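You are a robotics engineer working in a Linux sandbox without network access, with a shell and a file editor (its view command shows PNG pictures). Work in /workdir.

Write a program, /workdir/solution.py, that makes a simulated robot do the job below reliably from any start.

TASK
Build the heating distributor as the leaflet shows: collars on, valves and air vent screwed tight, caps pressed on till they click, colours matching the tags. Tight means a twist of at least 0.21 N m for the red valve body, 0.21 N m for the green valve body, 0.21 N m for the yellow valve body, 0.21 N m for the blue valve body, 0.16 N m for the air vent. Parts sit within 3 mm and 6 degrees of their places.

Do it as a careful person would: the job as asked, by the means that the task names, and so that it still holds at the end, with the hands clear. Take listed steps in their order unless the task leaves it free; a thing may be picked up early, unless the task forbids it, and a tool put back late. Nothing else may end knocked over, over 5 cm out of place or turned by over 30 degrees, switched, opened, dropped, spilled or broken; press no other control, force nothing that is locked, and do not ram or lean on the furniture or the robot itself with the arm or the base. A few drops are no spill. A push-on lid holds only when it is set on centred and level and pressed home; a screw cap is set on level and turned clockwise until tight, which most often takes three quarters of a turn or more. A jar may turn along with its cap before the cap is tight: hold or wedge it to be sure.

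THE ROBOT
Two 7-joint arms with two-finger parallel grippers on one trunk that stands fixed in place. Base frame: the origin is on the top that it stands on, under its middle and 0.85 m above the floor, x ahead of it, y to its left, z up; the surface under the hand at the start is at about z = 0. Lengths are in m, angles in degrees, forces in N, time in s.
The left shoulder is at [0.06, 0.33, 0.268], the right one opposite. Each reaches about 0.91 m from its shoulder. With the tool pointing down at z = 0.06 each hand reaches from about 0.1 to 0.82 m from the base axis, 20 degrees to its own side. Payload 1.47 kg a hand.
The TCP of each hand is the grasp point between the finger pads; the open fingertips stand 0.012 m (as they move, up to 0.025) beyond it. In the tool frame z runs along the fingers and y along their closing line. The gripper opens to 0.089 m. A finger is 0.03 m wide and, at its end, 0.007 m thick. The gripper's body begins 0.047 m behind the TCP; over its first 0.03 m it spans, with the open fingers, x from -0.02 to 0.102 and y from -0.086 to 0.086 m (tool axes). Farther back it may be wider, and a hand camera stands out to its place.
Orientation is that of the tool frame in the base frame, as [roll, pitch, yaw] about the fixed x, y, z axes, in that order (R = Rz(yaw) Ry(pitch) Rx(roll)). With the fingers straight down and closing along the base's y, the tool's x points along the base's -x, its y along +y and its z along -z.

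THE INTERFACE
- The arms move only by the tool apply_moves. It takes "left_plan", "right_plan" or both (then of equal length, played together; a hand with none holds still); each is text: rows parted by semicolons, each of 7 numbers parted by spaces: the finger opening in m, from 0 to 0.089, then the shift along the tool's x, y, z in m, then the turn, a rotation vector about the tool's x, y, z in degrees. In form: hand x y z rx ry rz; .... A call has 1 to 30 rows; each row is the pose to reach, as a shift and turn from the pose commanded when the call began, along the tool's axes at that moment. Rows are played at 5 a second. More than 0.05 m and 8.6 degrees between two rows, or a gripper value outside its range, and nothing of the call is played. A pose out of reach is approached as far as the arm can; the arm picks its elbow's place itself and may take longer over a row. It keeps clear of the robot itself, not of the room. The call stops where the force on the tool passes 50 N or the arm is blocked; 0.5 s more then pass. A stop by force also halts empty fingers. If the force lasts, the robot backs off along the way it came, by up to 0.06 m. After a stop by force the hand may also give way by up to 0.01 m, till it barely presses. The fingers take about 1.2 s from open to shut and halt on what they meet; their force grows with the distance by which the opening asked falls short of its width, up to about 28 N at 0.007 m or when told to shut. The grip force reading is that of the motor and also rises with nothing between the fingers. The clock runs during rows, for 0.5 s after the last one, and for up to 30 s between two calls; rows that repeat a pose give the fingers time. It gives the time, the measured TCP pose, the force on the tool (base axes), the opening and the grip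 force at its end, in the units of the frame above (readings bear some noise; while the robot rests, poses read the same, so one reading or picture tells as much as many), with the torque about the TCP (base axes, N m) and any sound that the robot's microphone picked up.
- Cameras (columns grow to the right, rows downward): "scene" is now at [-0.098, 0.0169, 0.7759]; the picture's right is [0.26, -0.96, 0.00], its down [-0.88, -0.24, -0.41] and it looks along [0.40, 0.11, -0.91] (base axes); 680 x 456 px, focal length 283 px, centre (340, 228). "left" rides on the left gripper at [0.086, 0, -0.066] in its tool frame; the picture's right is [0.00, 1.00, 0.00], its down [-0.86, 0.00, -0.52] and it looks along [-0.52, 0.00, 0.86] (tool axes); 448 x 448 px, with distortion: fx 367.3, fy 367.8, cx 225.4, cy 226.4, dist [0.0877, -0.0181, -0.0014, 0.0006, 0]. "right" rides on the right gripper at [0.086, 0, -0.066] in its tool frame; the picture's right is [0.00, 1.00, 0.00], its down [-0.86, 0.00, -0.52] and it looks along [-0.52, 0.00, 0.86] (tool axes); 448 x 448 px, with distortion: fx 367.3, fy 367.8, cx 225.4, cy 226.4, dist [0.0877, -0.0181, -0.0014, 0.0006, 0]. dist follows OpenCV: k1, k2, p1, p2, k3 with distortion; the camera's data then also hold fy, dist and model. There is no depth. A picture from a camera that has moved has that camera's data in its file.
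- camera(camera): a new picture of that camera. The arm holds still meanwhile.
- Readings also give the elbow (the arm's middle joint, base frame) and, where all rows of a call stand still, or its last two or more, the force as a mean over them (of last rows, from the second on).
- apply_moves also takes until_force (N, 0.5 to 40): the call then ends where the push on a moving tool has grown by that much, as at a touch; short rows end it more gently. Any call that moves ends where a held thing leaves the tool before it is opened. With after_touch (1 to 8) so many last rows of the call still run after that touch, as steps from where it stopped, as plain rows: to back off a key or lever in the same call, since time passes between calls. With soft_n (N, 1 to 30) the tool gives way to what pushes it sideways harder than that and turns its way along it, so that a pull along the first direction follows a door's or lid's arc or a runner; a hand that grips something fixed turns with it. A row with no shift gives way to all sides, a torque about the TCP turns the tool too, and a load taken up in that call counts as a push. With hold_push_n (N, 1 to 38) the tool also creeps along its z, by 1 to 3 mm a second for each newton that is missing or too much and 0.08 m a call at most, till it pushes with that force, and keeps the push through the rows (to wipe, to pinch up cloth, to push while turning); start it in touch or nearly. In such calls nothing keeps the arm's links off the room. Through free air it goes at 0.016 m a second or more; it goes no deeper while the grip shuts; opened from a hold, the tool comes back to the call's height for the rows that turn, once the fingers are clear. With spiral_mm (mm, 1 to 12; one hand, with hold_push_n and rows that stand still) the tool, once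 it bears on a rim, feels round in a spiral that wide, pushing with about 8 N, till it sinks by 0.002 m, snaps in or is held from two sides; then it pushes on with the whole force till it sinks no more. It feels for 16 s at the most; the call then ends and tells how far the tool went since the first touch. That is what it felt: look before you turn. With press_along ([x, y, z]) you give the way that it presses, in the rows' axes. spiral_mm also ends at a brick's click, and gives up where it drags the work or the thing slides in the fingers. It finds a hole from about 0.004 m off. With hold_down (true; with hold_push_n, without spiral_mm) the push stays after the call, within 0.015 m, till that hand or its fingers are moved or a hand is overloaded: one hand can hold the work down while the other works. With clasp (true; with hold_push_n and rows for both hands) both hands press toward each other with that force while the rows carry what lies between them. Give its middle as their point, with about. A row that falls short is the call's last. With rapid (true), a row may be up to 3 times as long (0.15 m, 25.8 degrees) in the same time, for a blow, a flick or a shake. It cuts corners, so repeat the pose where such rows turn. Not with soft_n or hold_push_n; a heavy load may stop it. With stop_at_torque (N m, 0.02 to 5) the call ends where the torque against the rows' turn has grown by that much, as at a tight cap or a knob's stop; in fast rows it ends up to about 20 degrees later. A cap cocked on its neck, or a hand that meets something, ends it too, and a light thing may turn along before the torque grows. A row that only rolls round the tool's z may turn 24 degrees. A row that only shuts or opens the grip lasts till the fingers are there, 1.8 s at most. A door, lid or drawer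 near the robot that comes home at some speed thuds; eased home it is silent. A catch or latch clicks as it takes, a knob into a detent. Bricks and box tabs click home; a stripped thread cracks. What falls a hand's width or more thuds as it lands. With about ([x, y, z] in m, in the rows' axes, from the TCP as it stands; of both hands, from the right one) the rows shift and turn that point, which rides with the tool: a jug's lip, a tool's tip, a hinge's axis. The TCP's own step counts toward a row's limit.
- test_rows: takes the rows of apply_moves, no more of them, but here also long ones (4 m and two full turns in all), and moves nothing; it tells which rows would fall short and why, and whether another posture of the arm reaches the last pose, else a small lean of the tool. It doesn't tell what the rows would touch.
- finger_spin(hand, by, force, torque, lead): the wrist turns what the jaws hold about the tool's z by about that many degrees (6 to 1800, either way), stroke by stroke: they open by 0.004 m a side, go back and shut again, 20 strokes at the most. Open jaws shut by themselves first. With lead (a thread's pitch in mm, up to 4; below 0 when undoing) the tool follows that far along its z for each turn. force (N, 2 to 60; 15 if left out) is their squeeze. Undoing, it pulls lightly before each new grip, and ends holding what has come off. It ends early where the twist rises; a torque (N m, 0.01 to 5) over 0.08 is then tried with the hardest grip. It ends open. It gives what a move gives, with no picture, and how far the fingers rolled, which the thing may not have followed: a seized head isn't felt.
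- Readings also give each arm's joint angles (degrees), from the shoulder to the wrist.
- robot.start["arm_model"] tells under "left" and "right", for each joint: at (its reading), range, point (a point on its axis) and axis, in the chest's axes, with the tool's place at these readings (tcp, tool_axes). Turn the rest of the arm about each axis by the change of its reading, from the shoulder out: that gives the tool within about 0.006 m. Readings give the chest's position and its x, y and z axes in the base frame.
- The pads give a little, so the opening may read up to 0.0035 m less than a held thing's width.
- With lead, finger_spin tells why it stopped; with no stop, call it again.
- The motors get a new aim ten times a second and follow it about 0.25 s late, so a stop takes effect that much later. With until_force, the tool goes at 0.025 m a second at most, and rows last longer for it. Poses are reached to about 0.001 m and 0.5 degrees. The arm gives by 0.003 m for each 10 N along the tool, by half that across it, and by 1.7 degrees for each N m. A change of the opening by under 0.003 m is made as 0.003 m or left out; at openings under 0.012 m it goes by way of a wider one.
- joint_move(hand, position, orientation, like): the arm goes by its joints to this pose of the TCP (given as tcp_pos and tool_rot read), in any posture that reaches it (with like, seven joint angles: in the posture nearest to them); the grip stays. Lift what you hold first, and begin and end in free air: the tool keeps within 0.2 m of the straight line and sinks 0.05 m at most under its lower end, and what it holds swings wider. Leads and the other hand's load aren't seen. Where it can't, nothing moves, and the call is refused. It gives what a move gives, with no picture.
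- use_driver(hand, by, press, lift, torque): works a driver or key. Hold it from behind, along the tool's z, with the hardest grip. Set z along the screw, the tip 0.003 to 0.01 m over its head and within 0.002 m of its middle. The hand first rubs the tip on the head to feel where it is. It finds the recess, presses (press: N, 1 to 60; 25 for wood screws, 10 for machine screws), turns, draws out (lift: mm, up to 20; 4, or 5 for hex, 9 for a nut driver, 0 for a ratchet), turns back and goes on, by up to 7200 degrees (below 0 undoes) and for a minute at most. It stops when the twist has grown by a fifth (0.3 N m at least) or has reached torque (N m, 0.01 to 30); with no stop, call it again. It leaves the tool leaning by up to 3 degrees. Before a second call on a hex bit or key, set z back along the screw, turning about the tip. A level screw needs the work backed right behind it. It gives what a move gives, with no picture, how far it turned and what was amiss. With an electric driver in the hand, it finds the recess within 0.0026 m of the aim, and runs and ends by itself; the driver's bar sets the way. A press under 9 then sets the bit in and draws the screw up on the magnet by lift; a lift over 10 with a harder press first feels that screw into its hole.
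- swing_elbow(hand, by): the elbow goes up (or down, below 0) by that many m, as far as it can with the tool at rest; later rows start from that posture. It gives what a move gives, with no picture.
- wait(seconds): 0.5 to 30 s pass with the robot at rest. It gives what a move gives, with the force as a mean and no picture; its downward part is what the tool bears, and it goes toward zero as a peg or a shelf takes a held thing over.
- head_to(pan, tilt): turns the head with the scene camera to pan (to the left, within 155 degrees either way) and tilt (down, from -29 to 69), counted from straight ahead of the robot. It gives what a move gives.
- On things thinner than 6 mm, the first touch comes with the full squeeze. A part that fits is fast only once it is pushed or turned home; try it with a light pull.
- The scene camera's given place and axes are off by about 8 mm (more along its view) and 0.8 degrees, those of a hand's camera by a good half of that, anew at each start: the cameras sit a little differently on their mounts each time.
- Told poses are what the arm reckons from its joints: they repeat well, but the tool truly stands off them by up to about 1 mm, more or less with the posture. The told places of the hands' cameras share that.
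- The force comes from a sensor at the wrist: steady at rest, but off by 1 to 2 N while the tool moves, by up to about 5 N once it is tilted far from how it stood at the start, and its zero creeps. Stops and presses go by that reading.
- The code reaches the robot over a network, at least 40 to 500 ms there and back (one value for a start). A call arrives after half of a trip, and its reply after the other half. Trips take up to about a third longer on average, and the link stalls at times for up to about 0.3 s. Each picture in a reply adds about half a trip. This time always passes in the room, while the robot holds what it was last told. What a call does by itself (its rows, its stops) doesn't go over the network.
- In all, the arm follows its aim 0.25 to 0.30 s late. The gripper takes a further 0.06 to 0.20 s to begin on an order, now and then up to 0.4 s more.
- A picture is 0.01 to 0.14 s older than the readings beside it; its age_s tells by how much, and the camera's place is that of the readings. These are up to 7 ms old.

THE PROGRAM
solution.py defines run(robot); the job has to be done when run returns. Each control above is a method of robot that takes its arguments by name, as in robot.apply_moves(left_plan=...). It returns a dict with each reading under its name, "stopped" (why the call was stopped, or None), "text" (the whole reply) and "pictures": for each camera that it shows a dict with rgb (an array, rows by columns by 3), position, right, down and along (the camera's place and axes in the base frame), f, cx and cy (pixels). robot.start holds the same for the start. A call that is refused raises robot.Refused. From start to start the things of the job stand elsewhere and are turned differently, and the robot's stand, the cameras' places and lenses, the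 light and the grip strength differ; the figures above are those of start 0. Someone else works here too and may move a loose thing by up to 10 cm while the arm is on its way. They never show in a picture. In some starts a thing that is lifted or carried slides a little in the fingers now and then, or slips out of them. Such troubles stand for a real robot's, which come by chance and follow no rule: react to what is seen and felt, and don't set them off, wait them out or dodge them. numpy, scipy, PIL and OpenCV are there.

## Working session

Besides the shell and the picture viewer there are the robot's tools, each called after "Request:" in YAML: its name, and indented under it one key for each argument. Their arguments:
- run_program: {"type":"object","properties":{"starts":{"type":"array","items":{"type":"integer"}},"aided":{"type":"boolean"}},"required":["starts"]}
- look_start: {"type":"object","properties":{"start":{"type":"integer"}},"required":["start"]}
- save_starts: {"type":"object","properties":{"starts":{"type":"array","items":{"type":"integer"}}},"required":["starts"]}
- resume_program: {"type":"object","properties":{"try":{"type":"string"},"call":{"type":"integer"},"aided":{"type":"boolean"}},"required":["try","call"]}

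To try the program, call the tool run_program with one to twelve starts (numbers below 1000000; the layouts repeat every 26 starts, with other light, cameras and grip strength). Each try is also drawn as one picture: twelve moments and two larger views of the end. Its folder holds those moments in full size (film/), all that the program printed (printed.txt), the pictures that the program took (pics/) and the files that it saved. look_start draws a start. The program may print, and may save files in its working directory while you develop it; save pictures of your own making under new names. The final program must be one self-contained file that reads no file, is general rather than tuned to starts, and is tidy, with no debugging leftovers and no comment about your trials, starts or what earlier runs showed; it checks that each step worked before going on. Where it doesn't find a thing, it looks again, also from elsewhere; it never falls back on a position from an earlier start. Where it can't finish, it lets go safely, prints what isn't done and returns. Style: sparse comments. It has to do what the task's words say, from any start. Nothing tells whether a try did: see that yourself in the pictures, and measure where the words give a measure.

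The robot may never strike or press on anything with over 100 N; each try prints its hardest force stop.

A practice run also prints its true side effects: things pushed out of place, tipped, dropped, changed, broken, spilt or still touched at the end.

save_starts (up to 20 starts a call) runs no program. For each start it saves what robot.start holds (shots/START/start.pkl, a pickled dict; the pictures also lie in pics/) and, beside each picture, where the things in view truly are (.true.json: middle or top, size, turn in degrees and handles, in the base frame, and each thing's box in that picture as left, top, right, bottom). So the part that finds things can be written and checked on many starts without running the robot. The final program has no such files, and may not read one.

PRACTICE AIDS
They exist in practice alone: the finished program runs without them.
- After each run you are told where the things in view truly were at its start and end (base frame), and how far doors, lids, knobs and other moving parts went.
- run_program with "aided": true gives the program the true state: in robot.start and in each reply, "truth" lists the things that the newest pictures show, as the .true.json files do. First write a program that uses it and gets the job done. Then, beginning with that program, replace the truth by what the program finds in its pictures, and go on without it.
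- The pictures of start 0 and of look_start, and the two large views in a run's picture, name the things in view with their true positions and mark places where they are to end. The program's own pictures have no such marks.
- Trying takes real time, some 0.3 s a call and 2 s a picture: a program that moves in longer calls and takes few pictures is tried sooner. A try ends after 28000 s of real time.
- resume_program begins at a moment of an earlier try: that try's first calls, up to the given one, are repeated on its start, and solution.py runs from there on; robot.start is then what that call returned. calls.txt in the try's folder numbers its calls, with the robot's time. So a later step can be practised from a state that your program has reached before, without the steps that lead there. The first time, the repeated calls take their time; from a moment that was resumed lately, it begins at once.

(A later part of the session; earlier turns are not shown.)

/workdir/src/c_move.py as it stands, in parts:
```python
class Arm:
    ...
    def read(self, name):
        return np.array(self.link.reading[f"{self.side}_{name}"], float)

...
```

Request:
run_program:
  starts: [0,13]
  aided: true

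```text
start 0: the program ran to its end; ended at 90 s after 50 calls; force stops 0; side effects: none; picture: runs/010_start0/film.png
truly, at the start (base frame, m): distributor bar middle [0.233, 0.108, 0.044], turned -160.0 degrees; seal collar middle [0.289, 0.531, 0.009], turned -1.0 degrees; seal collar middle [0.202, 0.518, 0.009], turned -36.0 degrees; seal collar middle [0.322, 0.443, 0.009], turned 179.0 degrees; seal collar middle [0.257, 0.365, 0.009], turned 5.0 degrees; red valve body middle [0.28, 0.473, 0.018], turned -5.0 degrees; red valve cap middle [0.34, -0.233, 0.017], turned 133.0 degrees; green valve body middle [0.292, 0.592, 0.018], turned 85.0 degrees; green valve cap middle [0.243, -0.149, 0.017], turned -142.0 degrees; yellow valve body middle [0.311, 0.389, 0.028], turned -91.0 degrees; yellow valve cap middle [0.351, -0.112, 0.017], turned 166.0 degrees; blue valve cap middle [0.344, -0.331, 0.017], turned 173.0 degrees; air vent middle [0.305, -0.175, 0.019], turned 176.0 degrees; canister cover middle [0.598, -0.02, 0.083], turned to -0.0 degrees (shut 0.0, open 88.0); camping stove knob middle [0.435, -0.02, 0.05], turned to 0.0 degrees (shut 0.0, open 150.0); canister lever middle [0.429, 0.037, 0.062], turned to 0.0 degrees (shut 0.0, open 45.0)
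truly, at the end (base frame, m): distributor bar middle [0.233, 0.108, 0.044], turned -160.0 degrees; seal collar middle [0.289, 0.531, 0.009], turned -1.0 degrees; seal collar middle [0.322, 0.443, 0.009], turned 179.0 degrees; seal collar middle [0.257, 0.365, 0.009], turned 5.0 degrees; red valve body middle [0.28, 0.473, 0.018], turned -5.0 degrees; red valve cap middle [0.34, -0.233, 0.017], turned 133.0 degrees; green valve body middle [0.292, 0.592, 0.018], turned 85.0 degrees; green valve cap middle [0.243, -0.149, 0.017], turned -142.0 degrees; yellow valve body middle [0.311, 0.389, 0.028], turned -91.0 degrees; yellow valve cap middle [0.351, -0.112, 0.017], turned 166.0 degrees; blue valve body middle [0.221, 0.457, 0.018], turned -180.0 degrees; blue valve cap middle [0.344, -0.331, 0.017], turned 173.0 degrees; air vent middle [0.305, -0.175, 0.019], turned 176.0 degrees; leaflet middle [0.281, -0.586, 0.133], turned -93.0 degrees; small grey tray middle [0.273, 0.491, 0.006], turned -91.0 degrees; rice cooker cancel button middle [0.49, 0.551, 0.075], slid to -0.0 (shut 0.0, open 0.003)
truly, parts that move: canister cover turns from 0 (shut) to 88 (open) degrees: -0 at the start, -0 to -0 on the way, -0 at the end; camping stove knob turns from 0 (shut) to 150 (open) degrees: 0 at the start, 0 to 0 on the way, 0 at the end; canister lever turns from 0 (shut) to 45 (open) degrees: 0 at the start, 0 to 0 on the way, 0 at the end; kitchen scale tare button slides from 0 (shut) to 2 (open) mm: -0 at the start, -0 to -0 on the way, -0 at the end; rice cooker cancel button slides from 0 (shut) to 3 (open) mm: -0 at the start, -0 to -0 on the way, -0 at the end; rice cooker cook button slides from 0 (shut) to 3 (open) mm: -0 at the start, -0 to -0 on the way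, -0 at the end
left dq 1.0 [-82.8 -37.2  14.1 123.2   8.4  93.3 159. ] 0.02 1.9
right dq 1.1 [  15.3  -19.3    3.8  117.3   10.8  109.4 -160.5] 0.02 3.4
right dq 4.3 [ 1.000e-01 -1.760e+01 -2.130e+01  1.146e+02 -1.630e+01  1.094e+02
  1.598e+02] 0.03 11.5
right dq 0.2 [  20.   -60.7  -38.2  119.9  -35.1  110.6 -144.9] 0.03 19.3
left dq 1.8 [-72.9   8.   29.4  90.9 -23.9 103.7 135.7] 0.02 21.2
left dq 0.5 [-53.5 -27.6  32.8 119.7   1.8 110.6 153.1] 0.02 23.7
left dq 0.4 [ -18.4  -15.6   44.1  109.2   22.5  108.9 -155.6] 0.03 32.4
left dq 0.4 [-21.7 -26.9  63.7 122.8  16.1  96.4 159.6] 0.03 40.5
left dq 1.1 [ 31.6 -35.6  28.5 150.7   0.9  66.4 107.1] 0.02 42.5
left dq 0.7 [ 26.9 -39.5  22.6 162.4  18.1  55.6 122.4] 0.02 43.9
left dq 0.1 [ -0.4 -53.8  50.5 158.5  41.3  69.9 155.5] 0.02 45.6
left dq 1.6 [  20.8  -41.3   31.7  157.3   25.3   63.9 -139.2] 0.03 53.2
left dq 1.3 [  10.8  -38.2   19.9  154.    34.6   72.3 -119.5] 0.02 54.7
left dq 0.4 [   3.5  -51.   -35.   121.5  -27.1  102.4 -156.4] 0.02 57.1
right dq 0.2 [  32.4   38.5   55.2   74.5  -23.3  107.5 -162.6] 0.04 61.5
right dq 4.0 [ 21.   11.5  57.5 113.5 -25.7  69.6 126.1] 0.05 70.7
right dq 1.5 [ 13.1   4.7  54.2 127.7  -4.4  48.9 141.5] 0.02 72.2
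right dq 0.6 [   6.5    8.2   63.6  125.9   -9.2   51.8 -162.7] 0.04 80.0
right dq 0.3 [  11.9    6.5   58.8  123.    -3.1   55.2 -115.8] 0.03 82.0
right dq 1.0 [   4.7    2.8   54.1  122.    22.3   58.2 -101.7] 0.02 83.6
right dq 0.6 [   3.7  -51.3  -34.8  121.7  -27.1  102.4 -156.2] 0.03 88.1

start 13: the program ran to its end; ended at 51 s after 31 calls; force stops 0; side effects: none; picture: runs/010_start13/film.png
truly, at the start (base frame, m): distributor bar middle [0.323, 0.349, 0.044], turned -79.0 degrees; seal collar middle [0.22, 0.824, 0.009], turned 52.0 degrees; seal collar middle [0.238, 0.724, 0.009], turned -148.0 degrees; seal collar middle [0.216, 0.664, 0.009], turned -139.0 degrees; seal collar middle [0.218, 0.612, 0.009], turned -96.0 degrees; red valve body middle [0.318, 0.675, 0.018], turned -36.0 degrees; red valve cap middle [0.227, 0.128, 0.017], turned 167.0 degrees; green valve body middle [0.32, 0.803, 0.028], turned -96.0 degrees; green valve cap middle [0.326, -0.009, 0.017], turned -134.0 degrees; yellow valve body middle [0.297, 0.603, 0.028], turned -96.0 degrees; yellow valve cap middle [0.271, 0.081, 0.017], turned -2.0 degrees; blue valve body middle [0.312, 0.737, 0.028], turned -96.0 degrees; blue valve cap middle [0.269, -0.102, 0.017], turned 12.0 degrees; air vent middle [0.321, 0.102, 0.019], turned -82.0 degrees; kitchen scale tare button middle [0.454, -0.04, 0.019], slid to -0.0 (shut 0.0, open 0.002); canister cover middle [0.598, 0.18, 0.083], turned to -0.0 degrees (shut 0.0, open 88.0)
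truly, at the end (base frame, m): distributor bar middle [0.323, 0.349, 0.044], turned -79.0 degrees; seal collar middle [0.22, 0.824, 0.009], turned 52.0 degrees; seal collar middle [0.238, 0.724, 0.009], turned -148.0 degrees; seal collar middle [0.216, 0.664, 0.009], turned -139.0 degrees; seal collar middle [0.218, 0.612, 0.009], turned -96.0 degrees; red valve body middle [0.318, 0.675, 0.018], turned -36.0 degrees; red valve cap middle [0.227, 0.128, 0.017], turned 167.0 degrees; green valve body middle [0.32, 0.803, 0.028], turned -96.0 degrees; green valve cap middle [0.326, -0.009, 0.017], turned -134.0 degrees; yellow valve body middle [0.297, 0.603, 0.028], turned -96.0 degrees; yellow valve cap middle [0.271, 0.081, 0.017], turned -2.0 degrees; blue valve body middle [0.312, 0.737, 0.028], turned -96.0 degrees; blue valve cap middle [0.269, -0.102, 0.017], turned 12.0 degrees; air vent middle [0.321, 0.102, 0.019], turned -82.0 degrees; leaflet middle [0.299, -0.377, 0.133], turned -91.0 degrees; small grey tray middle [0.269, 0.708, 0.006], turned -96.0 degrees
truly, parts that move: kitchen scale tare button slides from 0 (shut) to 2 (open) mm: -0 at the start, -0 to -0 on the way, -0 at the end; canister cover turns from 0 (shut) to 88 (open) degrees: -0 at the start, -0 to -0 on the way, -0 at the end; rice cooker cook button slides from 0 (shut) to 3 (open) mm: -0 at the start, -0 to -0 on the way, -0 at the end; rice cooker cancel button slides from 0 (shut) to 3 (open) mm: -0 at the start, -0 to -0 on the way, -0 at the end; canister lever turns from 0 (shut) to 45 (open) degrees: 0 at the start, 0 to 0 on the way, 0 at the end; camping stove knob turns from 0 (shut) to 150 (open) degrees: 0 at the start, 0 to 0 on the way, 0 at the end
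left dq 0.8 [-89.3 -38.6  17.9 123.4  11.2  93.8 155.6] 0.02 2.1
right dq 1.9 [ 1.970e+01 -1.920e+01  1.000e-01  1.173e+02  1.010e+01  1.093e+02
 -1.591e+02] 0.02 3.9
right dq 0.8 [  80.6  -69.2  -53.5  107.2  -38.4  141.  -146.2] 0.02 7.3
right dq 0.4 [  29.8  -67.4  -38.1  118.8  -39.6  117.  -137.4] 0.02 9.4
left dq 2.1 [-72.7   7.8  29.1  91.  -23.8 103.6 135.7] 0.02 11.3
left dq 0.2 [-53.8 -27.8  33.1 119.6   1.9 110.4 153. ] 0.02 13.9
left dq 1.2 [ -17.6  -15.6   43.3  109.5   22.4  108.8 -155.8] 0.03 21.9
left dq 0.7 [-75.5 -32.2  59.9 126.2  18.1  97.3 156.1] 0.03 30.8
left dq 0.3 [-45.8 -52.   46.7 152.4  19.9  71.9  89.1] 0.02 33.2
left dq 0.8 [-41.2 -49.5  34.8 164.3  29.9  62.4 112.7] 0.01 34.8
left dq 0.4 [-40.4 -49.1  37.  162.9  30.2  64.2 165. ] 0.02 37.0
left dq 4.0 [ -30.6  -44.7   26.9  160.2   23.4   65.2 -137.6] 0.03 44.9
left dq 1.6 [ -40.8  -41.3   14.6  156.7   31.6   72.9 -118.1] 0.02 46.4
left dq 0.5 [   3.6  -51.3  -35.1  121.5  -27.   102.3 -156.5] 0.02 48.6
```

```bash
cd /workdir; ls; ls src dev runs; wc -l src/* dev/*; cat src/a_geom.py
```

```text
dev
pics
runs
shots
solution.py
src
start0
tab.py
dev:
base.py
calib.py
chk_balls.py
collect.py
dump.py
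mont.py
ortho.py

runs:
002_start1
004_start1
005_start1
006_start1
007_start1
008_start1
009_start1
010_start0
010_start13

src:
a_geom.py
b_arm.py
c_move.py
  116 src/a_geom.py
  126 src/b_arm.py
  162 src/c_move.py
   83 dev/base.py
   54 dev/calib.py
   16 dev/chk_balls.py
   32 dev/collect.py
    4 dev/dump.py
   13 dev/mont.py
   13 dev/ortho.py
  619 total
"""Builds the heating distributor: collars, valve bodies, air vent, caps."""
from collections import namedtuple

import cv2
import numpy as np
from scipy.spatial.transform import Rotation

# ---------------------------------------------------------------- geometry

X, Y, Z = np.eye(3)
DOWN = np.diag([-1.0, 1.0, -1.0])


def vec(*values):
    return np.array(values, float)


def unit(v):
    return v / (np.linalg.norm(v, axis=-1, keepdims=True) + 1e-12)


def turn(axis, degrees):
    return Rotation.from_rotvec(np.multiply(axis, degrees), degrees=True).as_matrix()


def rotvec(R):
    return Rotation.from_matrix(R).as_rotvec(degrees=True)


def bearing(v):
    return np.degrees(np.arctan2(v[1], v[0]))


def wrap(angle, period=360):
    return (angle + period / 2) % period - period / 2


def angle_between(a, b):
    return np.degrees(np.arccos(np.clip(unit(a) @ unit(b), -1, 1)))


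def flat_distance(a, b):
    return np.hypot(a[0] - b[0], a[1] - b[1])


class Pose:
    def __init__(self, p=(0, 0, 0), R=np.eye(3)):
        self.p, self.R = np.array(p, float), np.array(R, float)

    def __matmul__(self, other):
        return Pose(self.p + self.R @ other.p, self.R @ other.R)

    def __call__(self, points):
        return np.asarray(points) @ self.R.T + self.p

    def __add__(self, shift):
        return Pose(self.p + shift, self.R)

    @property
    def inverse(self):
        return Pose(-self.p @ self.R, self.R.T)

    @property
    def axis(self):
        return self.R[:, 2]


def tool_axes(heading, tilt=0.0, lean=0.0):
    """Fingers down, the camera looking towards heading; a positive tilt raises the camera."""
    return turn(Z, heading) @ turn(Y, tilt) @ turn(X, lean) @ DOWN


# A box or, if round, a cylinder about its z.
Solid = namedtuple("Solid", "pose half round")


def box(low, high, frame=Pose()):
    low, high = vec(*low), vec(*high)
    return Solid(frame @ Pose((low + high) / 2), (high - low) / 2, False)


def cylinder(radius, z0, z1, frame):
    return Solid(frame @ Pose((0, 0, (z0 + z1) / 2)), vec(radius, radius, (z1 - z0) / 2), True)


def clearance(balls, solids):
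    """Least gap between the solids and each set of balls (sets, balls, x y z radius)."""
    gap = np.full(len(balls), 0.05)
    if not solids:
        return gap
    which = np.repeat(np.arange(len(balls)), balls.shape[1])
    balls = balls.reshape(-1, 4)
    for solid in solids:
        reach = np.abs(solid.pose.R) @ solid.half + 0.03
        near = (np.abs(balls[:, :3] - solid.pose.p) < reach + balls[:, 3:]).all(1)
        if not near.any():
            continue
        d = np.abs((balls[near, :3] - solid.pose.p) @ solid.pose.R)
        if solid.round:
            d = np.c_[np.hypot(d[:, 0], d[:, 1]) - solid.half[0], d[:, 2] - solid.half[2]]
        else:
            d = d - solid.half
        distance = np.linalg.norm(np.maximum(d, 0), axis=1) + np.minimum(d.max(1), 0)
        np.minimum.at(gap, which[near], distance - balls[near, 3])
    return gap


def ball_gap(a, b):
    d = np.linalg.norm(a[:, :, None, :3] - b[:, None, :, :3], axis=-1)
    return (d - a[:, :, None, 3] - b[:, None, :, 3]).min((1, 2))


def moved_balls(pose, balls):
    return np.c_[pose(balls[:, :3]), balls[:, 3]]
```

```bash
cd /workdir; cat src/b_arm.py src/c_move.py
```

```text
# ---------------------------------------------------------------- the robot

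OPEN = 0.089
CAMERA_AT = vec(0.086, 0, -0.066)
CAMERA_ALONG = vec(-0.5174, 0, 0.8557)
CAMERA_DIP = 58.85


class Trouble(Exception):
    """A step did not work out; the caller looks again and tries anew."""


def fingertip(opening):
    """How far the fingertips stand beyond the TCP."""
    return np.interp(opening, [0, 0.03, 0.045, 0.06, OPEN], [0.025, 0.025, 0.0238, 0.0215, 0.0125])


def finger_balls(opening):
    tip, inner = fingertip(opening), opening / 2
    balls = []
    for side in (-1, 1):
        for x in (-0.0135, -0.0068, 0, 0.0068, 0.0135):
            for out, back in ((0.0015, 0.0015), (0.0055, 0.0015), (0.0035, 0.008), (0.0105, 0.0145)):
                balls.append((x, side * (inner + out), tip - back, 0.002 if back != 0.008 else 0.004))
        for x in (-0.009, 0, 0.009):
            balls += [(x, side * (inner + 0.006), tip - back, 0.0075) for back in (0.02, 0.03, 0.04)]
        knuckle = vec(0, side * (inner + 0.011), tip - 0.046)
        elbow = vec(0, side * (0.046 + 0.37 * opening), -0.046 - 0.22 * opening)
        balls += [(*(knuckle + k * (elbow - knuckle)), 0.013) for k in (0, 0.33, 0.66, 1)]
    return np.array(balls)


BODY_BALLS = np.array(
    [(0, y, -0.068, 0.027) for y in (-0.03, -0.01, 0.01, 0.03)]
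    + [(0, y, z, r) for y in (-0.018, 0.018) for z, r in ((-0.095, 0.038), (-0.125, 0.042))]
    + [(0, 0, z, 0.047) for z in (-0.155, -0.185)]
    + [(x, y, z, 0.012) for x, z in ((0.094, -0.066), (0.102, -0.080), (0.078, -0.075), (0.087, -0.089))
       for y in (-0.011, 0.011)]
    + [(0.07, 0, -0.098, 0.012), (0.05, 0, -0.112, 0.012)]
    + [(-0.051, y, z, 0.014) for y in (-0.011, 0.011) for z in (-0.087, -0.107)])


def hand_balls(opening):
    return np.vstack([finger_balls(opening), BODY_BALLS])


def look_pose(target, distance, heading, dip):
    R = tool_axes(heading, dip - CAMERA_DIP)
    return Pose(target - R @ (distance * CAMERA_ALONG + CAMERA_AT), R)


class Chain:
    """Kinematics and outline of one arm, for many postures at once."""

    def __init__(self, model, chest):
        self.q0, self.limits = np.array(model["at"]), np.array(model["range"])
        self.points, self.axes = np.array(model["point"]) + chest, unit(np.array(model["axis"]))
        self.tool = Pose(model["tcp"] + chest, Rotation.from_matrix(np.array(model["tool_axes"]).T).as_matrix())
        self.cross = np.cross(self.axes[:, None], -np.eye(3)[None])
        shoulder, _, upper, elbow, wrist, _, flange = self.points
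        a = self.axes
        fore = wrist + a[4] * ((elbow - wrist) @ a[4])
        hand = flange + a[6] * ((wrist - flange) @ a[6])

        def along(p, q, radius, steps, side=np.zeros(3)):
            return [(*(p + k * (q - p) + out * side), radius) for k, out in steps]

        # The joint housings stand out to one side, the opposite one on the left arm.
        side = -np.sign(shoulder[1]) * a
        self.links = [np.array(link) for link in (
            along(shoulder * vec(1, 1, 0), shoulder, 0.058, [(k, 0) for k in (0.1, 0.28, 0.46, 0.64, 0.82, 1)]),
            along(shoulder, upper, 0.056, [(0, 0.04), (0, 0.095), (0.2, 0.08), (0.4, 0.04), (0.55, 0), (0.75, 0)], side[1]),
            along(upper, elbow, 0.054, [(0.3, 0), (1, 0), (1, 0.02)], -side[3]),
            along(elbow, fore, 0.05, [(0, 0.07), (0.6, 0.07)], -side[3])
            + along(fore, wrist, 0.052, [(0.1, 0.045), (0.22, 0.01), (0.36, 0), (0.5, 0)], -side[3]),
            along(fore, wrist, 0.046, [(0.62, 0), (0.74, 0.025), (0.87, 0.055), (1, 0.06)], side[5]),
            along(wrist, hand, 0.05, [(0, 0), (0.5, 0), (1, 0)]) + along(hand, flange, 0.047, [(0.45, 0)]))]
        self.shoulder = shoulder

    def frames(self, q):
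        R, t = np.broadcast_to(np.eye(3), (len(q), 3, 3)), np.zeros((len(q), 3))
        frames = []
        for point, K, a in zip(self.points, self.cross, np.radians(q - self.q0).T[:, :, None, None]):
            joint = R @ point + t
            R = R @ (np.eye(3) + np.sin(a) * K + (1 - np.cos(a)) * (K @ K))
            t = joint - R @ point
            frames.append((R, t, joint))
        return frames

    def tool_at(self, frames):
        R, t, _ = frames[-1]
        return R @ self.tool.p + t, R @ self.tool.R

    def pose(self, q):
        p, R = self.tool_at(self.frames(q[None]))
        return Pose(p[0], R[0])

    def solve(self, pose, seeds, rounds=40):
        """Postures near the seeds, and which of them reach the pose."""
        q = np.array(seeds, float)
        for _ in range(rounds):
            frames = self.frames(q)
            p, R = self.tool_at(frames)
            error = np.c_[pose.p - p, 0.3 * Rotation.from_matrix(pose.R @ R.transpose(0, 2, 1)).as_rotvec()]
            there = np.linalg.norm(error, axis=1) < 5e-4
            if there.all():
                break
            axes = np.stack([f[0] @ a for f, a in zip(frames, self.axes)], 1)
            arms = p[:, None] - np.stack([f[2] for f in frames], 1)
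            J = np.concatenate([np.cross(axes, arms), 0.3 * axes], 2)
            step = np.degrees(J @ np.linalg.solve(J.transpose(0, 2, 1) @ J + 2e-4 * np.eye(6), error[:, :, None]))[..., 0]
            q = q + step * np.minimum(1, 25 / (np.abs(step).max(1, keepdims=True) + 1e-9))
            q[:, 6] = wrap(q[:, 6])
            q[:, :6] = np.clip(q[:, :6], self.limits[:6, 0] + 4, self.limits[:6, 1] - 4)
        return q, there & (np.abs(q[:, 6]) < self.limits[6, 1] - 4)

    def balls(self, q, tool_balls):
        """The balls of each link and, last, those of the hand."""
        frames = self.frames(q)
        placed = []
        for (R, t, _), link in zip(frames, self.links + [moved_balls(self.tool, tool_balls)]):
            centres = link[:, :3] @ R.transpose(0, 2, 1) + t[:, None]
            placed.append(np.concatenate([centres, np.broadcast_to(link[:, 3:], (len(q), len(link), 1))], 2))
        return placed


class Arm:
    """One arm: its readings, its clearances and its moves."""

    ARM_MARGIN = 0.012
    WEIGHTS = vec(1, 1, 1, 0.8, 0.6, 0.6, 0.25)

    def __init__(self, link, side):
        self.link, self.side = link, side
        self.chain = Chain(link.robot.start["arm_model"][side], np.array(link.reading["chest position"]))
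        self.opening = OPEN
        self.load = np.zeros((0, 4))
        self.other = None
        self.random = np.random.default_rng(0)

    def read(self, name):
        return np.array(self.link.reading[f"{self.side}_{name}"], float)

    @property
    def pose(self):
        return Pose(self.read("tcp_pos"), Rotation.from_euler("xyz", self.read("tool_rot"), degrees=True).as_matrix())

    @property
    def q(self):
        q, there = self.chain.solve(self.pose, [self.read("joint angles")], 4)
        return q[0] if there[0] else self.read("joint angles")

    def gaps(self, q, solids, opening=None, hand=True):
        """Room to spare in each posture: to the solids, the other arm and the arm itself."""
        tool = np.vstack([hand_balls(self.opening if opening is None else opening), self.load])
        links = self.chain.balls(q, np.vstack([BODY_BALLS, tool[::4]]))
        arm, coarse = np.concatenate(links[1:6], 1), links[6]
        other = np.concatenate(self.other.chain.balls(self.other.read("joint angles")[None], BODY_BALLS), 1)
        gaps = [clearance(arm, solids) - self.ARM_MARGIN,
                ball_gap(np.concatenate(links[4:], 1), np.concatenate(links[:2], 1)) - 0.008,
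                ball_gap(np.concatenate([arm, coarse], 1), other) - 0.03]
        if hand:
            gaps.append(clearance(self.chain.balls(q, tool)[6], solids))
        return np.min(gaps, 0)

    def awkwardness(self, q):
        slack = np.minimum(q - self.chain.limits[:, 0], self.chain.limits[:, 1] - q)
        return (2 * np.maximum(18 - slack, 0).sum(1) + 2 * np.maximum(20 - q[:, 5], 0)
                + np.maximum(np.abs(q[:, [1, 2, 4]]) - (70, 70, 80), 0).sum(1))

    def postures(self, path, solids, opening=None, near=None, roll=(0, 0)):
        """Clear postures that run through a short path of poses, as (cost, postures), cheapest first."""
        near = self.q if near is None else near
        facing = bearing(path[0].p - self.chain.shoulder) * self.chain.axes[0, 2]
        swivel = self.random.uniform(-75, 75, 20)
        seeds = vec(facing, -35, 0, 120, 0, 85, 0) + np.outer(swivel, (1, 0, -0.8, 0, -0.5, 0, 0))
        seeds += self.random.normal(size=seeds.shape) * (10, 20, 10, 10, 15, 10, 80)
        track = [np.vstack([near, seeds])]
        for pose in path:
            q, there = self.chain.solve(pose, track[-1])
            if len(track) > 1:
                there &= np.abs(q - track[-1]).max(1) < 70
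            there &= (q[:, 6] + roll[0] > self.chain.limits[6, 0] + 4) & (q[:, 6] + roll[1] < self.chain.limits[6, 1] - 4)
            track = [t[there] for t in track + [q]]
            if not there.any():
                return []
        track = track[1:]
        gap = np.min([self.gaps(q, solids, opening, hand=False) for q in track], 0)
        cost = (np.linalg.norm((track[0] - near) * self.WEIGHTS, axis=1) * 0.5
                + np.max([self.awkwardness(q) for q in track], 0) + 2500 * np.maximum(0.025 - gap, 0))
        return [(cost[i], np.array([q[i] for q in track])) for i in np.argsort(cost) if gap[i] > 0]

    def passable(self, a, b, solids):
        q = np.linspace(a, b, int(np.abs((b - a) * self.WEIGHTS).max() / 2.5) + 3)
        gap = self.gaps(q, solids)
        return gap.min() > min(0.012, gap[0] - 0.002, gap[-1] - 0.002)

    def raised(self, q, rise):
        pose = self.chain.pose(q)
        higher, there = self.chain.solve(pose + rise * Z, [q])
        return higher[0] if there[0] else q

    def route(self, goal, solids):
        start = self.q
        if self.passable(start, goal, solids):
            return [goal]
        heights = [self.chain.pose(q).p[2] for q in (start, goal)]
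        for level in max(heights) + vec(0, 0.04, 0.1, 0.17, 0.26):
            up, over = (self.raised(q, level - z) for q, z in zip((start, goal), heights))
            if not (self.passable(start, up, solids) and self.passable(over, goal, solids)):
                continue
            if self.passable(up, over, solids):
                return [up, over, goal]
            if level > max(heights) + 0.15:
                for via in (up + over) / 2 + self.random.normal(size=(12, 7)) * 20:
                    via = np.clip(via, self.chain.limits[:, 0] + 10, self.chain.limits[:, 1] - 10)
                    if self.gaps(via[None], solids)[0] > 0.015 and all(
                            self.passable(a, b, solids) for a, b in ((up, via), (via, over))):
                        return [up, via, over, goal]
        return None

    def travel(self, pose, postures, solids):
        """Goes to the pose in the first of these postures that has a clear way."""
        for _, track in postures[:4]:
            route = self.route(track[0], solids)
            if route is None:
                continue
            here, stops = self.q, []
            for q in route:
                pieces = int(np.ceil((np.abs((q - here) * self.WEIGHTS).max() - 0.5) / 60))
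                stops += list(np.linspace(here, q, pieces + 1)[1:])
                here = q
            for i, q in enumerate(stops):
                aim = pose if i == len(stops) - 1 else self.chain.pose(q)
                reply = self.link.call(
                    "joint_move", hand=self.side, position=aim.p.tolist(), like=q.tolist(),
                    orientation=Rotation.from_matrix(aim.R).as_euler("xyz", degrees=True).tolist())
                if reply["stopped"]:
                    raise Trouble(f"the {self.side} arm was stopped on its way")
            return
        raise Trouble(f"no clear way for the {self.side} arm")

    def go(self, pose, solids):
        self.travel(pose, self.postures([pose], solids), solids)

    def play(self, rows, **options):
        """Rows of opening, shift and turn; tells whether the call ended early."""
        plan = ";".join(" ".join(f"{v:.5f}" for v in row) for row in rows)
        self.opening = rows[-1][0]
        return bool(self.link.call("apply_moves", **{f"{self.side}_plan": plan}, **options)["stopped"])

    def slide(self, pose, step=0.02, opening=None, **options):
        """A straight move of the tool; tells whether it was stopped."""
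        offset = self.pose.inverse @ pose
        spin = rotvec(offset.R)
        count = int(np.clip(np.ceil(max(np.linalg.norm(offset.p) / step, np.linalg.norm(spin) / 7)), 1, 30))
        opening = self.opening if opening is None else opening
        return self.play([np.r_[opening, offset.p * k, spin * k] for k in np.arange(1, count + 1) / count], **options)

    def settle(self, pose, tolerance=0.0004):
        for _ in range(3):
            offset = self.pose.inverse @ pose
            if np.linalg.norm(offset.p) < tolerance and np.linalg.norm(rotvec(offset.R)) < 0.5:
                return
            if self.slide(pose, 0.01):
                raise Trouble(f"the {self.side} hand met something")

    def grip(self, opening):
        self.play([np.r_[opening, np.zeros(6)]])


class Link:
    """Calls the robot and keeps its latest readings and what it heard."""

    def __init__(self, robot):
        self.robot, self.reading, self.heard = robot, robot.start, ""

    def call(self, name, **arguments):
        try:
            reply = getattr(self.robot, name)(**arguments)
        except self.robot.Refused as refusal:
            raise Trouble(f"{name} was refused: {refusal}") from None
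        if "left_tcp_pos" in reply:
            self.reading = reply
        self.heard += " ".join(line for line in reply["text"].splitlines() if line.startswith("heard"))
        return reply
```

```bash
cd /workdir; cat dev/collect.py; cat dev/calib.py; cat tab.py
```

```text
import pickle, time
def run(robot):
    link=Link(robot); L,R=Arm(link,'left'),Arm(link,'right'); L.other,R.other=R,L
    room=[box((-1,-2,-0.1),(1,2,0)),box((0.42,-2,0),(1,2,0.1)),box((0.47,-2,0),(1,2,0.27)),cylinder(0.06,0,0.85,Pose((-0.02,0,0)))]
    leaf=[box((0.15,-1.2,0),(0.45,-0.2,0.275))]
    pics=[]
    def shot(a,tag):
        r=link.call('camera',camera=a.side); p=dict(r['pictures'][a.side]); p.update(tag=tag,cam=a.side,truth=r.get('truth'),tool=(a.pose.p,a.pose.R),q=a.read('joint angles')); pics.append(p)
    def go(a,pose,S):
        t=time.process_time()
        try:
            ps=a.postures([pose],S); a.travel(pose,ps,S); print(a.side,'dq',np.abs(a.read('joint angles')-ps[0][1][0]).max().round(1),a.read('joint angles'),round(time.process_time()-t,2),link.reading['clock']); return True
        except Trouble as e: print('TROUBLE',e); return False
    def park(a,S):
        s=np.sign(a.chain.shoulder[1]); go(a,Pose((0.2,s*0.58,0.38),tool_axes(s*50)),S)
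    S=room+leaf
    park(L,S)
    for y in (-0.2,-0.5):
        if go(R,look_pose(vec(0.26,y,0),0.44,0,88),S): shot(R,'sweep')
    park(R,S)
    for y in (0.7,0.4,0.1):
        if go(L,look_pose(vec(0.26,y,0),0.44,0,88),S): shot(L,'sweep')
    bar=[t for t in robot.start['truth'] if 'distributor' in t['name']][0]; c=vec(*bar['centre'])
    S=room+[box((0.15,-1.2,0),(0.45,c[1]-0.36,0.275)),box((-.17,-.07,0),(.17,.07,.13),Pose(c*vec(1,1,0),turn(Z,bar['yaw'])))]
    for a in (L,R):
        if flat_distance(c,a.chain.shoulder)>0.7: continue
        h0=bearing(c-a.chain.shoulder)
        for dh,d,dip in ((0,0.3,85),(-75,0.25,75),(-40,0.2,58),(10,0.2,60),(60,0.22,62),(100,0.25,80)):
            if go(a,look_pose(c,d,h0+dh*np.sign(a.chain.shoulder[1]),dip),S): shot(a,'bar')
        park(a,S)
    link.call('head_to',pan=0,tilt=62); r=link.call('camera',camera='scene'); p=dict(r['pictures']['scene']); p.update(tag='scene',cam='scene',truth=r.get('truth')); pics.append(p)
    pickle.dump(pics,open('pics.pkl','wb'))
import sys; sys.path.insert(0,'/workdir/dev')
from base import *
from scipy.optimize import least_squares
class View:
    def __init__(s,p,fix=np.zeros(6)):
        s.rgb=p['rgb']; s.K=np.array([[p['f'],0,p['cx']],[0,p.get('fy',p['f']),p['cy']],[0,0,1.]]); s.dist=np.array(p.get('dist',np.zeros(5)),float)
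        s.R0=Rot.from_matrix(np.array([p['right'],p['down'],p['along']]).T).as_matrix(); s.c0=np.array(p['position'],float); s.set(fix)
    def set(s,fix): s.R=s.R0@rotv(fix[:3]); s.c=s.c0+s.R0@fix[3:6]; return s
    def norm(s,uv): return cv2.undistortPoints(np.array(uv,float).reshape(-1,1,2),s.K,s.dist).reshape(-1,2)
    def rays(s,uv):
        n=s.norm(uv); d=np.c_[n,np.ones(len(n))]@s.R.T; return d/np.linalg.norm(d,axis=1)[:,None]
    def at(s,uv,z):
        d=s.rays(uv); return s.c+d*((z-s.c[2])/d[:,2])[:,None]
    def px(s,X):
        Y=(np.asarray(X)-s.c)@s.R; x=Y[...,0]/Y[...,2]; y=Y[...,1]/Y[...,2]; r=x*x+y*y; k1,k2,p1,p2,_=s.dist
        g=1+k1*r+k2*r*r
        return np.stack([s.K[0,0]*(x*g+2*p1*x*y+p2*(r+2*x*x))+s.K[0,2],s.K[1,1]*(y*g+p1*(r+2*y*y)+2*p2*x*y)+s.K[1,2]],-1)
def tri(obs):
    A=np.zeros((3,3));b=np.zeros(3)
    for v,uv in obs:
        d=v.rays(uv)[0]; M=np.eye(3)-np.outer(d,d); A+=M; b+=M@v.c
    return np.linalg.solve(A,b)
def feats(v):
    g=cv2.cvtColor(v.rgb,cv2.COLOR_RGB2GRAY)
    m=np.full(g.shape,255,np.uint8); m[290:,:95]=0; m[290:,350:]=0
    k,d=cv2.SIFT_create(contrastThreshold=0.01,enable_precise_upscale=True).detectAndCompute(g,m)
    return np.array([p.pt for p in k]),d
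def calibrate(V,verbose=False):
    F=[feats(v) for v in V]; M=[]
    for i in range(len(V)):
        for j in range(i):
            if np.linalg.norm(V[i].c0-V[j].c0)<0.02: continue
            for a,b in cv2.BFMatcher().knnMatch(F[i][1],F[j][1],k=2):
                if a.distance<0.75*b.distance: M.append((i,j,*V[i].norm(F[i][0][a.queryIdx])[0],*V[j].norm(F[j][0][a.trainIdx])[0]))
    M=np.array(M); I=M[:,0].astype(int);J=M[:,1].astype(int)
    def res(x):
        for v in V: v.set(x)
        R=np.array([v.R for v in V]);C=np.array([v.c for v in V])
        a=np.einsum('nij,nj->ni',R[I],np.c_[M[:,2:4],np.ones(len(M))]); b=np.einsum('nij,nj->ni',R[J],np.c_[M[:,4:6],np.ones(len(M))])
        t=C[I]-C[J]
        e=np.einsum('ni,ni->n',np.cross(a,b),t)
        return 367*e/np.sqrt((np.cross(a,t)**2).sum(1)+(np.cross(b,t)**2).sum(1))
    x=np.zeros(6)
    for sc in (4,1.5,0.5):
        x=least_squares(lambda x:np.r_[res(x),x/0.02],x,loss='cauchy',f_scale=sc,x_scale=0.01).x
    r=res(x)
    if verbose: print(len(M),(abs(r)<1).sum(),np.median(abs(r[abs(r)<2])),np.degrees(x[:3]).round(2),(x[3:]*1000).round(2))
    return x
if __name__=='__main__':
    P=pickle.load(open('runs/005_start1/pics.pkl','rb'))
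    out={}
    for name,idx in [('left',list(range(31))),('a',range(0,19)),('b',range(19,31)),('c',[0,2,4,6,8]),('d',[1,3,5,7,9]),('right',[31]+list(range(42,52)))]:
        out[name]=calibrate([View(P[i]) for i in idx],True)
    pickle.dump(out,open('/tmp/cal1.pkl','wb'))
import json,pickle,glob
for s in range(26):
    th={}
    L=[]
    for c in ['scene','left','right']:
        for t in json.load(open(f'shots/{s}/pics/000_{c}.true.json'))['things']:
            k=(t['name'],tuple(t['centre']))
            th[k]=t
    d=pickle.load(open(f'shots/{s}/start.pkl','rb'))
    print('---',s,d['left_tcp_pos'],d['right_tcp_pos'],d['head pan, tilt'],d['chest position'], d['pictures']['scene']['f'], d['pictures']['left']['f'])
    print('  '+'; '.join(f"{t['name'].replace('valve ','').replace('seal ','').replace('distributor ','')} {t['centre']} y{t.get('yaw')} t{t.get('tilt')}" for t in th.values() if 'yaw' in t))
```

```bash
cd /workdir; cat src/a_geom.py src/b_arm.py src/c_move.py dev/collect.py | diff - solution.py && echo same; cat runs/010_start0/printed.txt | head -40; ls -la runs/010_start0; du -sh runs
```

```text
same
left dq 1.0 [-82.8 -37.2  14.1 123.2   8.4  93.3 159. ] 0.02 1.9
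right dq 1.1 [  15.3  -19.3    3.8  117.3   10.8  109.4 -160.5] 0.02 3.4
right dq 4.3 [ 1.000e-01 -1.760e+01 -2.130e+01  1.146e+02 -1.630e+01  1.094e+02
  1.598e+02] 0.03 11.5
right dq 0.2 [  20.   -60.7  -38.2  119.9  -35.1  110.6 -144.9] 0.03 19.3
left dq 1.8 [-72.9   8.   29.4  90.9 -23.9 103.7 135.7] 0.02 21.2
left dq 0.5 [-53.5 -27.6  32.8 119.7   1.8 110.6 153.1] 0.02 23.7
left dq 0.4 [ -18.4  -15.6   44.1  109.2   22.5  108.9 -155.6] 0.03 32.4
left dq 0.4 [-21.7 -26.9  63.7 122.8  16.1  96.4 159.6] 0.03 40.5
left dq 1.1 [ 31.6 -35.6  28.5 150.7   0.9  66.4 107.1] 0.02 42.5
left dq 0.7 [ 26.9 -39.5  22.6 162.4  18.1  55.6 122.4] 0.02 43.9
left dq 0.1 [ -0.4 -53.8  50.5 158.5  41.3  69.9 155.5] 0.02 45.6
left dq 1.6 [  20.8  -41.3   31.7  157.3   25.3   63.9 -139.2] 0.03 53.2
left dq 1.3 [  10.8  -38.2   19.9  154.    34.6   72.3 -119.5] 0.02 54.7
left dq 0.4 [   3.5  -51.   -35.   121.5  -27.1  102.4 -156.4] 0.02 57.1
right dq 0.2 [  32.4   38.5   55.2   74.5  -23.3  107.5 -162.6] 0.04 61.5
right dq 4.0 [ 21.   11.5  57.5 113.5 -25.7  69.6 126.1] 0.05 70.7
right dq 1.5 [ 13.1   4.7  54.2 127.7  -4.4  48.9 141.5] 0.02 72.2
right dq 0.6 [   6.5    8.2   63.6  125.9   -9.2   51.8 -162.7] 0.04 80.0
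right dq 0.3 [  11.9    6.5   58.8  123.    -3.1   55.2 -115.8] 0.03 82.0
right dq 1.0 [   4.7    2.8   54.1  122.    22.3   58.2 -101.7] 0.02 83.6
right dq 0.6 [   3.7  -51.3  -34.8  121.7  -27.1  102.4 -156.2] 0.03 88.1
total 12624
drwxr-xr-x  4 agent agent     4096 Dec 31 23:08 .
drwxr-xr-x 11 agent agent     4096 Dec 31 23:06 ..
-rw-r--r--  1 agent agent      962 Jan  1  1970 calls.txt
drwxr-xr-x  2 agent agent     4096 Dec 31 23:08 film
-rw-r--r--  1 agent agent  1653166 Jan  1  1970 film.png
drwxr-xr-x  2 agent agent     4096 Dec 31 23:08 pics
-rw-r--r--  1 agent agent 11224662 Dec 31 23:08 pics.pkl
-rw-r--r--  1 agent agent     1507 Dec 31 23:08 printed.txt
-rw-r--r--  1 agent agent    19073 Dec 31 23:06 solution.py
143M	runs
```

View /workdir/start0/pics/000_scene.png

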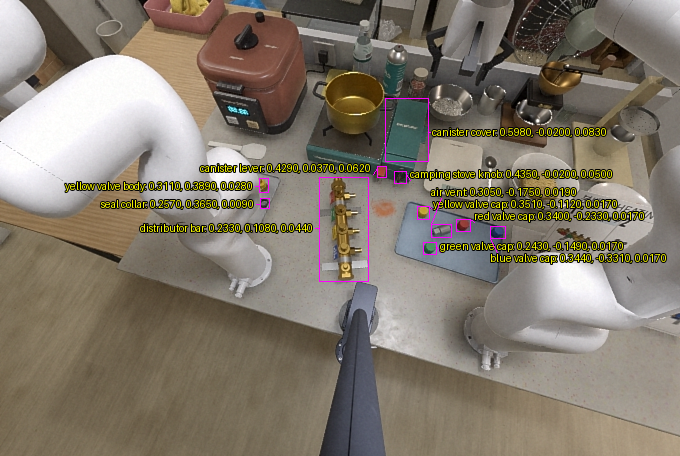

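```bash
cd /workdir; sed -i "s/print(a.side,'dq'.*link.reading\['clock'\]); return True/return True/" dev/collect.py; grep -n "return True" dev/collect.py; cat src/a_geom.py src/b_arm.py src/c_move.py dev/collect.py > solution.py; python -c "import ast;ast.parse(open('solution.py').read())"; df -h /workdir | tail -1
```

```text
12:            ps=a.postures([pose],S); a.travel(pose,ps,S); return True
/dev/vda        252G  1.6G   80G   2% /
```

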